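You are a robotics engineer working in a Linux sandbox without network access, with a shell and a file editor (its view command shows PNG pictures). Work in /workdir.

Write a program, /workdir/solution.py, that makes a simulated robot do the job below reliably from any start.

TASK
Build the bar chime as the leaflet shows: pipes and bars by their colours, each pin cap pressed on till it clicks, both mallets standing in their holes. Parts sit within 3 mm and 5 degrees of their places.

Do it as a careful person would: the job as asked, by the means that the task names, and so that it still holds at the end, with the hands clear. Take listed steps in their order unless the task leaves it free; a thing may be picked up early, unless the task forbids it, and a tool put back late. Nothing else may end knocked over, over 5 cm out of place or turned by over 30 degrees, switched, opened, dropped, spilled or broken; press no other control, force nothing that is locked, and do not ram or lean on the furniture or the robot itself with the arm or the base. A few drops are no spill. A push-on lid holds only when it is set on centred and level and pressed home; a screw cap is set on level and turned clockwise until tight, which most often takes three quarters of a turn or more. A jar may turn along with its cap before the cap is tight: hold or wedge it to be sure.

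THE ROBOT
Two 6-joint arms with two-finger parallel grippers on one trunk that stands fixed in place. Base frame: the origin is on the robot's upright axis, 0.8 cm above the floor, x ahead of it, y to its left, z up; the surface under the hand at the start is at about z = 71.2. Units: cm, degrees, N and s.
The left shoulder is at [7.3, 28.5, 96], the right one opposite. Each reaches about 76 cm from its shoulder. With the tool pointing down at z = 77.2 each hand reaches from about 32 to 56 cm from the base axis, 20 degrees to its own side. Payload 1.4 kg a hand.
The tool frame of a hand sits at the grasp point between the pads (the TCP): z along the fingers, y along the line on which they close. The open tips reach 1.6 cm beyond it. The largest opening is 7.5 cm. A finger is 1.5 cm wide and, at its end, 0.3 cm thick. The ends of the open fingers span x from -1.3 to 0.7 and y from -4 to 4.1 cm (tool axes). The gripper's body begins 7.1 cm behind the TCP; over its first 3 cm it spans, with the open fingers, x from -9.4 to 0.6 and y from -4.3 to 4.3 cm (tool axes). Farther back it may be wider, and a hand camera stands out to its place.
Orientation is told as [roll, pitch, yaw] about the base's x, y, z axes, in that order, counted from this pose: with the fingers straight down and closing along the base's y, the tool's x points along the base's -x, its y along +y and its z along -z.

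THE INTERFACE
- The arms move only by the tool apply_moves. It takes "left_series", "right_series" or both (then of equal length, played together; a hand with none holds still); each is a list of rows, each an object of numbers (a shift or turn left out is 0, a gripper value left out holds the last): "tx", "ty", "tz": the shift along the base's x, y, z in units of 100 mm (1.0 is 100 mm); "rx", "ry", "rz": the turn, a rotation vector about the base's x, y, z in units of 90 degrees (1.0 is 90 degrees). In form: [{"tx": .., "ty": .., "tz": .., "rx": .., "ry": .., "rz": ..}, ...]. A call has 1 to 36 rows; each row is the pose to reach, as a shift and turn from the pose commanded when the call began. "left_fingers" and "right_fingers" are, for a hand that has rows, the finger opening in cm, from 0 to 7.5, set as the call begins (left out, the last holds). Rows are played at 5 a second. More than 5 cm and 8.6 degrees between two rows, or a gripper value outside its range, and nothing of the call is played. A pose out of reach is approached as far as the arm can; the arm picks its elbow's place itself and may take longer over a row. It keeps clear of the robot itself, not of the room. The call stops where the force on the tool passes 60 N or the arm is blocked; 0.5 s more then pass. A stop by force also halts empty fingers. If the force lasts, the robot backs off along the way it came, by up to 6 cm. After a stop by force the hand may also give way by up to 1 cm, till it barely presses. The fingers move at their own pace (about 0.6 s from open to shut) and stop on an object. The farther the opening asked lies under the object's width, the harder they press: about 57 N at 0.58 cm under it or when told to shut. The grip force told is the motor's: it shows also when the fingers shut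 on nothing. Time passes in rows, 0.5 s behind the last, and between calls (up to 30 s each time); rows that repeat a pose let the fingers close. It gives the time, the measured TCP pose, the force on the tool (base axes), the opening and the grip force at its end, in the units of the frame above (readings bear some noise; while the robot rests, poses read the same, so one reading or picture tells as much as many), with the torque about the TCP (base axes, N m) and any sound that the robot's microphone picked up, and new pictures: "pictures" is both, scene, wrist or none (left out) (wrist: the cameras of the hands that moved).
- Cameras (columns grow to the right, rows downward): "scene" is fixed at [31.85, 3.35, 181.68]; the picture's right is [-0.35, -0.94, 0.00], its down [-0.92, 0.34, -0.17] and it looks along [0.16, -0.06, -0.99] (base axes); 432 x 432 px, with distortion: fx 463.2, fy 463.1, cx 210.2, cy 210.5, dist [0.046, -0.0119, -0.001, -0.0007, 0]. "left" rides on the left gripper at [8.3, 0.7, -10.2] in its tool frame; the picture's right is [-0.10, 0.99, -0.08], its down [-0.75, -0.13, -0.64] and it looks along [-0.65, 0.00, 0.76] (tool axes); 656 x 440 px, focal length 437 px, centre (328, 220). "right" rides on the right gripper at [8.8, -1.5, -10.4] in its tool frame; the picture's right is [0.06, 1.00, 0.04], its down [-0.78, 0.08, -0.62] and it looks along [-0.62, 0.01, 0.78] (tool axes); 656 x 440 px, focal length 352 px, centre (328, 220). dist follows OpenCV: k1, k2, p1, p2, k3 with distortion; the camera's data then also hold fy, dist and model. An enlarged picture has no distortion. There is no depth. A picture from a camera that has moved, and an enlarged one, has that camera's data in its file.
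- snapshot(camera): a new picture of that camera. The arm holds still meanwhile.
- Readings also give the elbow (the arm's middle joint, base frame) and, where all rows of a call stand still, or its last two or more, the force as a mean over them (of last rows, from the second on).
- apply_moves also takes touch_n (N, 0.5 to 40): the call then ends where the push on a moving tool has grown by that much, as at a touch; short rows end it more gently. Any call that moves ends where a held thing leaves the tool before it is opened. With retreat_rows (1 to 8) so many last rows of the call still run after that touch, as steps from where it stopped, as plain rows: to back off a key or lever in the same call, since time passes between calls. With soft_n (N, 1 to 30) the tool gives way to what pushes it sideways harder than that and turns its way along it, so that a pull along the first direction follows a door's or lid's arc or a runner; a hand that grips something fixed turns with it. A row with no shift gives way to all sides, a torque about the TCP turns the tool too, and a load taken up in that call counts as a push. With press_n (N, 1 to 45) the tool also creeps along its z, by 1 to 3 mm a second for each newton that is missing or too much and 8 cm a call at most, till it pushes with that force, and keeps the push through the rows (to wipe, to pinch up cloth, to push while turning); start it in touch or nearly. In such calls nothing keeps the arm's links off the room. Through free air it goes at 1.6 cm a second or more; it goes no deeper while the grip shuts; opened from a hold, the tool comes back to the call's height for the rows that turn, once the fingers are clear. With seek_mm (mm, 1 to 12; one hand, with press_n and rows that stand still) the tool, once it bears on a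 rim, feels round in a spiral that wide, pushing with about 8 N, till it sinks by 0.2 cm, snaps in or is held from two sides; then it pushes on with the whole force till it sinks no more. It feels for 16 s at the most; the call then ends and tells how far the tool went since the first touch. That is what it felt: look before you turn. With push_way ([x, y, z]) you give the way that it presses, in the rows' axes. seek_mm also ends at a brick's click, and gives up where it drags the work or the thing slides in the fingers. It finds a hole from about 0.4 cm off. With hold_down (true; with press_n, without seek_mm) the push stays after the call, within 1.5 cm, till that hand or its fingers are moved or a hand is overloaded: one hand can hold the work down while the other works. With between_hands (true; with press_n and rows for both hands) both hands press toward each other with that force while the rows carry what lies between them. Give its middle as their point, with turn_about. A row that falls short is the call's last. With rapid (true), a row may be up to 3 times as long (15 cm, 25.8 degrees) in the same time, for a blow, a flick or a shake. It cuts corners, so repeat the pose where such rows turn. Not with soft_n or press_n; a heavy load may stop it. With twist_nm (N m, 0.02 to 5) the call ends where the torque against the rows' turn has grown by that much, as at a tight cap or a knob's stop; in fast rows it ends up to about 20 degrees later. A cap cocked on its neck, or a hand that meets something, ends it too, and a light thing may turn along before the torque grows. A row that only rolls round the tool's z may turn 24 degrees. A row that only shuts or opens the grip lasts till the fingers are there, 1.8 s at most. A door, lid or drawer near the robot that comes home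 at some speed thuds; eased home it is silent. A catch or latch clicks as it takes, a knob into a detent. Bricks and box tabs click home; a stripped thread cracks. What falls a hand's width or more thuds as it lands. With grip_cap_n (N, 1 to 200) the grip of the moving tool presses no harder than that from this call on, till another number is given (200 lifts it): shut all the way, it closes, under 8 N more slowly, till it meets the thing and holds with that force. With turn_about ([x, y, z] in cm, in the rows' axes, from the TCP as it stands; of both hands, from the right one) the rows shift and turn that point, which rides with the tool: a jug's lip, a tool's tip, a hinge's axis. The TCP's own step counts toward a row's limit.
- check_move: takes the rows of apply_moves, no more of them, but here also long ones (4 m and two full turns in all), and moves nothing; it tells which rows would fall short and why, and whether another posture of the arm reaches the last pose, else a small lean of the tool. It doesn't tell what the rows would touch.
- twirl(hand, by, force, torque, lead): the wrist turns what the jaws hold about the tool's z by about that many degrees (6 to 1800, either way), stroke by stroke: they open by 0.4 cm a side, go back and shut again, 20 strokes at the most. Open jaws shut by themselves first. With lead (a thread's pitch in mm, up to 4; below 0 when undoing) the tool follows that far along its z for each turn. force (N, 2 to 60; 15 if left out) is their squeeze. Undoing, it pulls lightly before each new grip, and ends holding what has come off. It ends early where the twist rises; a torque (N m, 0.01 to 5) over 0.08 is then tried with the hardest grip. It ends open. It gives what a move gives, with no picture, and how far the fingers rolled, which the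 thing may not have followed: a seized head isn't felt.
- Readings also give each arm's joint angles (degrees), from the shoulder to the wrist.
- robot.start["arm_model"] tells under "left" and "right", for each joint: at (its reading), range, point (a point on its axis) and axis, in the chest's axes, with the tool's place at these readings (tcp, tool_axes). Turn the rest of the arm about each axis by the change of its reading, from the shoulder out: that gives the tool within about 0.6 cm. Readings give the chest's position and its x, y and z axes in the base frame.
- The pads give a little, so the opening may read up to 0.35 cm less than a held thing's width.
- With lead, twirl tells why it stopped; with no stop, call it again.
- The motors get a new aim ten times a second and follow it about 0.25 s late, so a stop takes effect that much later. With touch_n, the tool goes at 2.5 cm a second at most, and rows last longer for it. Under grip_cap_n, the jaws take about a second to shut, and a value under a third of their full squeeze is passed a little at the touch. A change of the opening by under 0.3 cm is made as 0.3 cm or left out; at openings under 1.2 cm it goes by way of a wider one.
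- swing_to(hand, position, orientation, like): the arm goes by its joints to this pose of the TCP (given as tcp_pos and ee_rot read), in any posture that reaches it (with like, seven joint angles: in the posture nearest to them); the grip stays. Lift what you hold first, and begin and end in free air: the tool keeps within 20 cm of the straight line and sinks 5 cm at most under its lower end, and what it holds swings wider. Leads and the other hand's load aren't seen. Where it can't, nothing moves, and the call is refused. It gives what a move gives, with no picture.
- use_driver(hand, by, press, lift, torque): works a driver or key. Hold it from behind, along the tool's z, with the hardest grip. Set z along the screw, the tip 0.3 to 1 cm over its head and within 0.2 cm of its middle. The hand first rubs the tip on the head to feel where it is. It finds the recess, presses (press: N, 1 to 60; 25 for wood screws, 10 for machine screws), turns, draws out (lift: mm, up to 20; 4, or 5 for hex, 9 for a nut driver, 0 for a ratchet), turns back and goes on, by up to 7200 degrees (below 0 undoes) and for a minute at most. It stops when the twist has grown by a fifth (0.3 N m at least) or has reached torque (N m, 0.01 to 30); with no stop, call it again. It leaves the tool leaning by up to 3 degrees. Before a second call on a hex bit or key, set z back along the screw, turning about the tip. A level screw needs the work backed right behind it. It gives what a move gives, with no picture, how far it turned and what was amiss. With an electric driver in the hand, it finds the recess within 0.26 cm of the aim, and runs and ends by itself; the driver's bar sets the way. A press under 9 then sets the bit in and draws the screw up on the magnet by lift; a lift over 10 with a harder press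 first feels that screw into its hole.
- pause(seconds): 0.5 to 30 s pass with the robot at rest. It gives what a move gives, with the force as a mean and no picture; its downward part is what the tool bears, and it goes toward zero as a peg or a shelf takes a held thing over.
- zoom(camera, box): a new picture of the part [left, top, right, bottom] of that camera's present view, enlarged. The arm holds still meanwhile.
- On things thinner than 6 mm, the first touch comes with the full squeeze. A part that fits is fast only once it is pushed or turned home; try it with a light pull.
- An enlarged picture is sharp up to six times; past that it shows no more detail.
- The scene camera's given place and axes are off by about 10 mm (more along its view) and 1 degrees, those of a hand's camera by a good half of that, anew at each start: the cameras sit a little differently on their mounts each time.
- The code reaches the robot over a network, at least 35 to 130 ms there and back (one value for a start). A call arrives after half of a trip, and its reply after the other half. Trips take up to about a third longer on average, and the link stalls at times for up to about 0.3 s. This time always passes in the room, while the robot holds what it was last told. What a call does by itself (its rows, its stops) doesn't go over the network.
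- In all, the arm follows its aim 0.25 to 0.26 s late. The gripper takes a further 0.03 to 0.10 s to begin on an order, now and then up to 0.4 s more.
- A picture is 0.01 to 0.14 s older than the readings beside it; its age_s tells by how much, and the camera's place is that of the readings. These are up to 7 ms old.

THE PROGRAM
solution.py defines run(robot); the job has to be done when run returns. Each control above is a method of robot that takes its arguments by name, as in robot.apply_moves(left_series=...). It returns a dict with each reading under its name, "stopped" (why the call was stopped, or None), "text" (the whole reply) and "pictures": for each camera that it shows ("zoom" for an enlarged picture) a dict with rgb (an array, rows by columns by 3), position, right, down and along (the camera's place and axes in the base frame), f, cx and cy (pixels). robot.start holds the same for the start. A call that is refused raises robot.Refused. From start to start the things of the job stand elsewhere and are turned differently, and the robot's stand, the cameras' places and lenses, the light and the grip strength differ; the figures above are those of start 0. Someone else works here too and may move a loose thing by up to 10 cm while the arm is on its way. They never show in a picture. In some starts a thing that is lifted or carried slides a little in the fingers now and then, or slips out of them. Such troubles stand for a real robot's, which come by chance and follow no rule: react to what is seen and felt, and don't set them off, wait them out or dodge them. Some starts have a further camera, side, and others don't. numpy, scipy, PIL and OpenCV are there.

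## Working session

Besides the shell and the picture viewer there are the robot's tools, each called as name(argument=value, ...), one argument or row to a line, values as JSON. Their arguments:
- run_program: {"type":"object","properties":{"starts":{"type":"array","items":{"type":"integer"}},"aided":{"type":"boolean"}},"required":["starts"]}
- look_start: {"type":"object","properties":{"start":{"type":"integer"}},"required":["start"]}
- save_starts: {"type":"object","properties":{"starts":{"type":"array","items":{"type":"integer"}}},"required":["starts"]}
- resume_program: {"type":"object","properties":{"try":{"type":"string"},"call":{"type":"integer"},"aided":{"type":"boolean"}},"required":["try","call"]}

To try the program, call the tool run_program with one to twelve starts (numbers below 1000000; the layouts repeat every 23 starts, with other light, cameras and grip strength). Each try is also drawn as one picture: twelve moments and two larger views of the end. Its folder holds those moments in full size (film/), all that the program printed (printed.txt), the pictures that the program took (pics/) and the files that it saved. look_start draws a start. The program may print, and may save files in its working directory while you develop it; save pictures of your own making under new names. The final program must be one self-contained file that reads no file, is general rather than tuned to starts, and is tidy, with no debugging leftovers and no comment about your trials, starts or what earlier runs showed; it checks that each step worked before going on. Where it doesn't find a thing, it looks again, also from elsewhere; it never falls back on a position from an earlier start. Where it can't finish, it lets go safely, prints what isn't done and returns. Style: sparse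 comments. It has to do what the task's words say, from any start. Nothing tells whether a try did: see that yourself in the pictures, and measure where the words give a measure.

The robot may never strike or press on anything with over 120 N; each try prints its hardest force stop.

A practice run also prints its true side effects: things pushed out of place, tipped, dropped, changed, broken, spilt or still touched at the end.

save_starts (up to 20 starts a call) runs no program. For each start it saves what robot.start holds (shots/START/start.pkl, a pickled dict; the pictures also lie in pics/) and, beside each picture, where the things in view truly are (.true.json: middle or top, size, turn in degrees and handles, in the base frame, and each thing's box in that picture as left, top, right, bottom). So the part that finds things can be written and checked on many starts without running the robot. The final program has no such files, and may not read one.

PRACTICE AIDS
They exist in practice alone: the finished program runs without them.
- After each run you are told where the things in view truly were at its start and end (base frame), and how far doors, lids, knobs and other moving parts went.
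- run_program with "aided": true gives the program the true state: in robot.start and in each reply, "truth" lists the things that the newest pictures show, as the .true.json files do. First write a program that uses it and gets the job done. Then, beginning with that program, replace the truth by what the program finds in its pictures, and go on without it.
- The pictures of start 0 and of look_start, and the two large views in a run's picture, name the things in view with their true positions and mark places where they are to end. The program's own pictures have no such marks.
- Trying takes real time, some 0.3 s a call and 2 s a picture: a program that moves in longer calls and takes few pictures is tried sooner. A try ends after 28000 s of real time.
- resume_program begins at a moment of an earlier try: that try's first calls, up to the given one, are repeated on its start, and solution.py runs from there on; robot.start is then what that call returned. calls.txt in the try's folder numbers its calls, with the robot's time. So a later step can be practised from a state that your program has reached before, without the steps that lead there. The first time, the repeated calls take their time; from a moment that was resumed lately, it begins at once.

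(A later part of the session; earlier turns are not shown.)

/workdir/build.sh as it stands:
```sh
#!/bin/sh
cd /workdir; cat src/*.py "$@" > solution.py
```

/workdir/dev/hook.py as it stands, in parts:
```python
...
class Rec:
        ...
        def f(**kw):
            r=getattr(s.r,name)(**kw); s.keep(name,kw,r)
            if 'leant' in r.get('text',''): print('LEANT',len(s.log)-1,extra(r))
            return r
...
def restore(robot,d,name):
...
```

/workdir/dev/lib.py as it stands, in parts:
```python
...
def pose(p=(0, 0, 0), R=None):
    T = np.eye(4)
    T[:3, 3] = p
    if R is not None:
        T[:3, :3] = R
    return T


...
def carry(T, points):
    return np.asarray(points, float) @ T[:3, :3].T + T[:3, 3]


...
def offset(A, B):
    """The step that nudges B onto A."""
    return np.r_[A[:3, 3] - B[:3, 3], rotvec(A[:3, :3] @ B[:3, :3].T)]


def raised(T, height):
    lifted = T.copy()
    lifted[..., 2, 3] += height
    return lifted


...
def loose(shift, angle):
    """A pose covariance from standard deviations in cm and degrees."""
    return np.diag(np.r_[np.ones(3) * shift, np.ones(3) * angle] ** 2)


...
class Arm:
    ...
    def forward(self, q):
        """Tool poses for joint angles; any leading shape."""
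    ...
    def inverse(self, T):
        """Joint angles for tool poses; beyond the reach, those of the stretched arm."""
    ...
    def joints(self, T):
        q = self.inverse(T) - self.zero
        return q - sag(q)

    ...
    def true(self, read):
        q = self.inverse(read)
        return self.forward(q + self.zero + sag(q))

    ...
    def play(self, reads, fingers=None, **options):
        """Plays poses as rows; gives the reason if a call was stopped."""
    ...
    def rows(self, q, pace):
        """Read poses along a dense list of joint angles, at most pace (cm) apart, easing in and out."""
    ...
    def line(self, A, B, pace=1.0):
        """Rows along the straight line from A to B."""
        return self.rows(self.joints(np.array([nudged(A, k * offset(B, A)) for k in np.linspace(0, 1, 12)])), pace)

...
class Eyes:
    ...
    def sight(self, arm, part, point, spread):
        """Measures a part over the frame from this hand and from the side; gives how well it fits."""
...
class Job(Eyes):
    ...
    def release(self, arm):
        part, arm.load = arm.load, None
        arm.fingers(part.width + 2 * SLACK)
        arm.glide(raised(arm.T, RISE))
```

```bash
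cd /workdir
cat > dev/m3.py <<'E'
def main(robot):
    J,S=restore(robot,'/workdir/runs/016_start9','cap'); B=J.bench; arm=J.arms[0]; part=arm.load; T,seat=S['T'],S['seat']; J.watching=True; aside=np.zeros(2)
    for d in list(np.arange(3,15.1,1.5))+[1.0]:
        if d==1: aside*=0
        G=pose((*aside,-d))@T; rows=arm.line(arm.true(arm.aim),G,0.7 if d>1 else 2)
        st=arm.play(rows+rows[-1:]*3); r=arm.reply; f=np.array(r.get('left_mean force',r['left_force']))
        print(d,st,r.get('heard'),f,aside,offset(arm.T,T)[3:])
        J.sight(arm,part,carry(seat,(0,0,-part.length)),loose(.2,3)); aside+=0.15*f[:2]
        if st: break
    J.release(arm); J.sight(arm,part,carry(seat,(0,0,-part.length)),loose(.2,3))
E
./build.sh dev/hook.py dev/m3.py
```

```text
(no output)
```

resume_program(
  try="016_start9",
  call=147,
)

```text
start 9: the program ran to its end; ended at 277 s after 34 calls; force stops 0; side effects: the hand isn't clear of chime cap1; picture: runs/018_start9/film.png
truly, at the start (base frame, cm): red collared pipe middle [51.3, -17.0, 76.1], turned -140.0 degrees; red tone bar middle [36.9, 37.9, 73.8], turned -82.0 degrees; orange collared pipe middle [52.4, -10.7, 75.7], turned -14.0 degrees; orange tone bar middle [35.4, 48.8, 73.8], turned -82.0 degrees; yellow collared pipe middle [51.4, -21.7, 75.3], turned -78.0 degrees; yellow tone bar middle [37.7, 32.5, 73.8], turned -82.0 degrees; green collared pipe middle [43.8, -20.4, 74.8], turned -82.0 degrees; green tone bar middle [36.2, 43.4, 73.8], turned -82.0 degrees; blue collared pipe middle [39.0, -13.2, 74.6], turned -94.0 degrees; blue tone bar middle [40.0, 12.8, 73.8], turned -172.0 degrees; purple collared pipe middle [37.6, -3.2, 74.2], turned -119.0 degrees; purple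 tone bar middle [34.4, 12.0, 73.8], turned 8.0 degrees; chime mallet middle [55.9, -8.5, 81.0], turned -82.0 degrees; chime mallet middle [57.1, -17.3, 81.0], turned -82.0 degrees; pin cap middle [27.3, 1.4, 71.8], turned 144.0 degrees; pin cap middle [35.5, -5.9, 73.1], turned -105.0 degrees
truly, at the end (base frame, cm): red collared pipe middle [51.3, -17.1, 76.1], turned -140.0 degrees; red tone bar middle [37.0, 37.9, 73.8], turned -82.0 degrees; orange collared pipe middle [52.5, -10.8, 75.7], turned -14.0 degrees; orange tone bar middle [35.5, 48.7, 73.8], turned -82.0 degrees; yellow collared pipe middle [51.5, -21.7, 75.3], turned -78.0 degrees; yellow tone bar middle [37.8, 32.5, 73.8], turned -82.0 degrees; green collared pipe middle [43.9, -20.5, 74.8], turned -82.0 degrees; green tone bar middle [36.3, 43.3, 73.8], turned -82.0 degrees; blue collared pipe middle [39.1, -13.2, 74.6], turned -94.0 degrees; blue tone bar middle [40.1, 12.8, 73.8], turned -172.0 degrees; purple collared pipe middle [55.2, 4.6, 79.6], turned -82.0 degrees; purple tone bar middle [55.1, 4.7, 82.1], turned 98.0 degrees; chime mallet middle [56.0, -8.5, 81.0], turned -82.0 degrees; chime mallet middle [57.2, -17.4, 81.0], turned -82.0 degrees; pin cap middle [51.6, 4.1, 83.2], turned 161.0 degrees; pin cap middle [35.5, -5.9, 73.1], turned -104.0 degrees
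3.0 None None [ 4.77 -2.36  8.9 ] [0. 0.] [-0.17 -0.3  -0.09]
   sight 150 [0.58, 0.89, 0.88, 0.63] foot [ 0.01 -0.02  0.26] lean [-0.1 -0.1] dhold [ 0.  -0.  -0.  -0.4  0.2  0.1] lag [ 0.01 -0.09  2.02]
4.5 None None [-6.7   3.99 10.56] [ 0.72 -0.35] [ 0.33  0.57 -0.03]
   sight 153 [0.53, 0.95, 0.89, 0.64] foot [ 0.03 -0.02  0.26] lean [0.2 0.2] dhold [ 0.  -0.   0.   0.2 -0.9 -0.1] lag [-0.66  0.33  3.39]
6.0 None None [-2.21  1.37 15.75] [-0.29  0.24] [-1.07 -1.86 -0.02]
   sight 156 [0.67, 0.86, 0.86, 0.61] foot [ 0.03 -0.01  0.23] lean [-1.7  0.8] dhold [-0.   0.   0.  -0.3  1.   0.1] lag [ 0.34 -0.32  4.81]
7.5 None snap [-3.36  1.51 19.48] [-0.62  0.45] [-1.77 -2.84  0.09]
   sight 159 [0.65, 0.89, 0.85, 0.61] foot [-0.01  0.02  0.14] lean [-2.4  0.9] dhold [ 0.   0.  -0.  -0.3  0.7  0.1] lag [ 0.7  -0.46  6.13]
9.0 None None [-5.91  3.05 23.37] [-1.12  0.68] [-2.51 -4.02  0.03]
   sight 162 [0.68, 0.92, 0.85, 0.62] foot [-0.01  0.01  0.14] lean [-0.9  0. ] dhold [ 0.  -0.   0.   0.2  3.1 -0.2] lag [ 1.26 -0.82  7.54]
10.5 None None [-7.95  4.79 27.3 ] [-2.01  1.13] [-3.65 -5.91  0.02]
   sight 165 [0.74, 0.83, 0.84, 0.6] foot [-0.01  0.02  0.14] lean [ 0.1 -1. ] dhold [ 0.   0.  -0.  -0.   3.8 -0.1] lag [ 2.16 -1.4   8.89]
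12.0 None None [-8.65  5.32 32.18] [-3.2   1.85] [-4.93 -7.82 -0.02]
   sight 168 [0.55, 0.0, 0.21, 0.62] foot [ 0.1  -0.04 -0.79] lean [ 0.3 -2.8] dhold [-0.  -0.   0.1 -1.2  3.6  0.4] lag [ 3.3 -2.1  9.8]
13.5 None None [-12.25   7.41  35.83] [-4.5   2.65] [ -6.52 -10.01  -0.  ]
   sight 171 [0.71, 0.0, 0.2, 0.64] foot [ 0.19 -0.11 -0.9 ] lean [ 0.4 -2.8] dhold [-0.1  0.   0.   0.2  3.7 -0.3] lag [ 4.55 -2.89 11.02]
15.0 None None [-14.11   8.96  41.31] [-6.34  3.76] [ -8.69 -13.12  -0.02]
   sight 174 [0.7, 0.75, 0.1, 0.59] foot [ 0.01  0.19 -2.06] lean [-0.1 -1.6] dhold [ 0.1 -0.1 -0.   0.2  0.4 -0.3] lag [ 6.43 -4.06 12.36]
1.0 None None [-3.81  2.15 -1.36] [-0.  0.] [-0.47 -0.07 -0.02]
   sight 177 [0.57, 0.77, 0.85, 0.64] foot [-0.02  0.03  0.15] lean [ 3.5 -2.2] dhold [  0.1   0.1  -0.2   0.6 -11.3  -0.2] lag [ 0.28 -0.23 -0.09]
   sight 181 [0.93, 0.93, 0.9, 0.62] foot [-0.02  0.    0.17] lean [ 0.8 -0.1] dhold  lag [-0.06  0.01 -0.25]
calls 35 real 118 cpu 8 MB 135
```

```bash
cd /workdir; cat > dev/m3.py <<'E'
def main(robot):
    J,S=restore(robot,'/workdir/runs/016_start9','cap'); B=J.bench; arm=J.arms[0]; part=arm.load; T,seat=S['T'],S['seat']; J.watching=True
    T=raised(T,-0.9); q=arm.joints(T)
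    sink=(arm.forward(q)[2,3]-arm.forward(q+np.eye(6))[:,2,3])
    for F in (8,14,20,26,32,38,0):
        G=q+F*sink*32.8/np.array([80,80,80,10,10,10]); rows=arm.rows(np.linspace(arm.inverse(arm.aim),G,12),0.7 if F else 2)
        st=arm.play(rows+rows[-1:]*3); r=arm.reply; f=np.array(r.get('left_mean force',r['left_force']))
        print(F,st,r.get('heard'),f,r['left_torque'],offset(arm.T,T),G-arm.inverse(arm.read))
        if F in (14,26,0): J.sight(arm,part,carry(seat,(0,0,-part.length)),loose(.2,3))
        if st: break
    J.release(arm); J.sight(arm,part,carry(seat,(0,0,-part.length)),loose(.2,3))
E
./build.sh dev/hook.py dev/m3.py
```

```text
(no output)
```

resume_program(
  try="016_start9",
  call=147,
)

```text
start 9: the program ran to its end; ended at 268 s after 17 calls; force stops 0; side effects: none; picture: runs/019_start9/film.png
truly, at the start (base frame, cm): red collared pipe middle [51.3, -17.0, 76.1], turned -140.0 degrees; red tone bar middle [36.9, 37.9, 73.8], turned -82.0 degrees; orange collared pipe middle [52.4, -10.7, 75.7], turned -14.0 degrees; orange tone bar middle [35.4, 48.8, 73.8], turned -82.0 degrees; yellow collared pipe middle [51.4, -21.7, 75.3], turned -78.0 degrees; yellow tone bar middle [37.7, 32.5, 73.8], turned -82.0 degrees; green collared pipe middle [43.8, -20.4, 74.8], turned -82.0 degrees; green tone bar middle [36.2, 43.4, 73.8], turned -82.0 degrees; blue collared pipe middle [39.0, -13.2, 74.6], turned -94.0 degrees; blue tone bar middle [40.0, 12.8, 73.8], turned -172.0 degrees; purple collared pipe middle [37.6, -3.2, 74.2], turned -119.0 degrees; purple tone bar middle [34.4, 12.0, 73.8], turned 8.0 degrees; chime mallet middle [55.9, -8.5, 81.0], turned -82.0 degrees; chime mallet middle [57.1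, -17.3, 81.0], turned -82.0 degrees; pin cap middle [27.3, 1.4, 71.8], turned 144.0 degrees; pin cap middle [35.5, -5.9, 73.1], turned -105.0 degrees
truly, at the end (base frame, cm): red collared pipe middle [51.3, -17.0, 76.1], turned -140.0 degrees; red tone bar middle [36.9, 38.0, 73.8], turned -82.0 degrees; orange collared pipe middle [52.4, -10.7, 75.7], turned -14.0 degrees; orange tone bar middle [35.4, 48.8, 73.8], turned -82.0 degrees; yellow collared pipe middle [51.4, -21.7, 75.3], turned -78.0 degrees; yellow tone bar middle [37.7, 32.5, 73.8], turned -82.0 degrees; green collared pipe middle [43.8, -20.4, 74.8], turned -82.0 degrees; green tone bar middle [36.2, 43.4, 73.8], turned -82.0 degrees; blue collared pipe middle [39.0, -13.2, 74.6], turned -94.0 degrees; blue tone bar middle [40.0, 12.8, 73.8], turned -172.0 degrees; purple collared pipe middle [54.8, 4.7, 79.6], turned -82.0 degrees; purple tone bar middle [54.7, 4.8, 82.1], turned 98.0 degrees; chime mallet middle [55.9, -8.5, 81.0], turned -82.0 degrees; chime mallet middle [57.1, -17.3, 81.0], turned -82.0 degrees; pin cap middle [51.1, 4.2, 83.2], turned 162.0 degrees; pin cap middle [35.5, -5.8, 73.1], turned -105.0 degrees
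8 None None [ 0.74 -0.35  7.81] [0.02, 0.02, -0.03] [-0.1  -0.02 -0.16  0.04  0.16 -0.13] [-0.06  2.83  1.38  1.99  0.08  0.04]
14 None None [-1.95  1.45 12.27] [-0.03, -0.02, 0.01] [-0.16  0.04 -0.31  0.13  0.46 -0.16] [-0.02  4.78  2.68  3.2   0.17  0.09]
   sight 151 [0.53, 0.95, 0.89, 0.6] foot [-0.04 -0.02  0.25] lean [ 0.  -0.1] dhold [-0.  -0.  -0.  -0.4 -0.   0.2] lag [ 3.67 -2.18  5.18]
20 None None [-1.81  1.49 18.21] [-0.03, -0.02, -0.04] [-0.33 -0.03 -0.49  0.1   0.73 -0.22] [-0.12  6.91  3.57  4.73  0.33 -0.01]
26 None snap [-0.59  0.22 23.14] [0.07, 0.05, -0.04] [-0.48  0.18 -0.87  0.5   1.29 -0.12] [-0.03  8.73  4.63  5.92  0.27  0.  ]
   sight 155 [0.51, 0.5, 0.24, 0.62] foot [-0.01 -0.05 -0.64] lean [-0.4  3.4] dhold [ 0.1 -0.  -0.1  2.1 -3.2 -1.1] lag [ 6.98 -4.14  8.54]
32 None None [-0.79  0.14 27.22] [0.0, 0.0, -0.02] [-0.61  0.23 -1.5   0.61  1.93 -0.21] [ 0.03 10.18  5.78  7.45  0.54  0.07]
38 None None [-1.23  0.76 32.33] [-0.01, 0.0, -0.03] [-0.69  0.16 -1.65  0.65  2.15 -0.24] [-0.06 12.1   7.12  8.76  0.6  -0.01]
0 None None [-5.75  3.25 -1.64] [-0.06, -0.07, 0.01] [-0.07  0.01 -0.13 -0.11  0.27  0.11] [ 0.04 -0.07 -0.13  0.05  0.2  -0.14]
   sight 160 [0.61, 0.89, 0.89, 0.65] foot [-0.02  0.02  0.15] lean [ 1.3 -0.8] dhold [ 0.   0.   0.1 -2.2  4.4  0.8] lag [-0.08 -0.   -0.12]
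   sight 164 [0.91, 0.97, 0.94, 0.62] foot [-0.02  0.    0.17] lean [ 0.6 -0.1] dhold  lag [ 0.05 -0.03 -0.17]
calls 18 real 77 cpu 5 MB 130
```

```bash
cd /workdir
cat dev/u1.py; ls -la dev/*.pkl
```

```text
from dv import *
OUT=pickle.load(open('cal7.pkl','rb')); SV=pickle.load(open('sv7.pkl','rb')); ims=[]
for i,o in OUT.items():
    if len(sys.argv)>1 and str(i) not in sys.argv[1:]: continue
    t0=time.time()
    L=pickle.load(open(f'../runs/007_start{i}/log.pkl','rb')); v=View(L[0]['pic']); v.sharpen([View(e['pic']) for e in L[2:7]]); v.T=SV[i]
    B=Bench(o['F'],o['s']); B.unseen=[]; B.search(v)
    tr=json.load(open(f'../shots/{i}/pics/000_scene.true.json'))['things']; out=[]
    for p in B.parts:
        if p.T is None: out.append('MISSING '+p.name); continue
        c=carry(p.T,(p.low+p.high)/2); E=Edges(v,p,B.bodies(),3); E.match(2)
        d=min([np.linalg.norm(c-t['centre']) for t in tr if set(p.name.split())<=set(t['name'].split())]+[99])
        out.append(f"{p.name[0]}{E.support()*100:.0f}"+(f'/{100*likeness(v,p,B.bodies(p)):.0f}' if isinstance(p,Cap) else f'!{d:.1f}' if d>3 else '')+(f'^{np.degrees(np.arccos(p.T[2,2])):.0f}' if p.T[2,2]<.999 else ''))
        if isinstance(p,Cap): ims.append(crop(v,[E],p.T[:3,3],60))
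    print(i,f'{time.time()-t0:.0f}s',*out)
mont(ims,12)
-rw-r--r-- 1 agent agent 22167 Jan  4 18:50 dev/D5.pkl
-rw-r--r-- 1 agent agent   711 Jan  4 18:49 dev/P.pkl
-rw-r--r-- 1 agent agent 44859 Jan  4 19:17 dev/cal7.pkl
-rw-r--r-- 1 agent agent  7898 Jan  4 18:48 dev/poses5.pkl
-rw-r--r-- 1 agent agent  2066 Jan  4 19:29 dev/sv7.pkl
```

```bash
cd /workdir && wc -l src/*.py dev/*.py && cat build.sh
```

```text
   459 src/1_vis.py
   192 src/2_kit.py
   213 src/3_arm.py
   189 src/4_bench.py
   181 src/5_plan.py
   205 src/6_eyes.py
    55 src/7_job.py
    17 dev/arm0.py
    33 dev/base0.py
    62 dev/bun.py
    42 dev/bundle.py
    44 dev/collect.py
    55 dev/dv.py
     4 dev/ed.py
    88 dev/fitframe.py
    37 dev/geo0.py
     8 dev/h1.py
    72 dev/hook.py
  1494 dev/lib.py
   548 dev/lib_old.py
    14 dev/log.py
     5 dev/m1.py
    12 dev/m2.py
    11 dev/m3.py
    18 dev/mont.py
     8 dev/p1.py
    27 dev/p2.py
    53 dev/t10.py
    39 dev/t11.py
    15 dev/t12.py
    54 dev/t13.py
    14 dev/t14.py
    18 dev/t15.py
    18 dev/t16.py
    18 dev/t2.py
    11 dev/t3.py
    11 dev/t4.py
    23 dev/t5.py
     8 dev/t6.py
     9 dev/t7.py
    11 dev/t8.py
    23 dev/t9.py
    29 dev/t_kin.py
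    16 dev/u1.py
    10 dev/u2.py
    15 dev/u3.py
   276 dev/vis.py
    25 dev/w1.py
    20 dev/w2.py
  4809 total
#!/bin/sh
cd /workdir; cat src/*.py "$@" > solution.py
```

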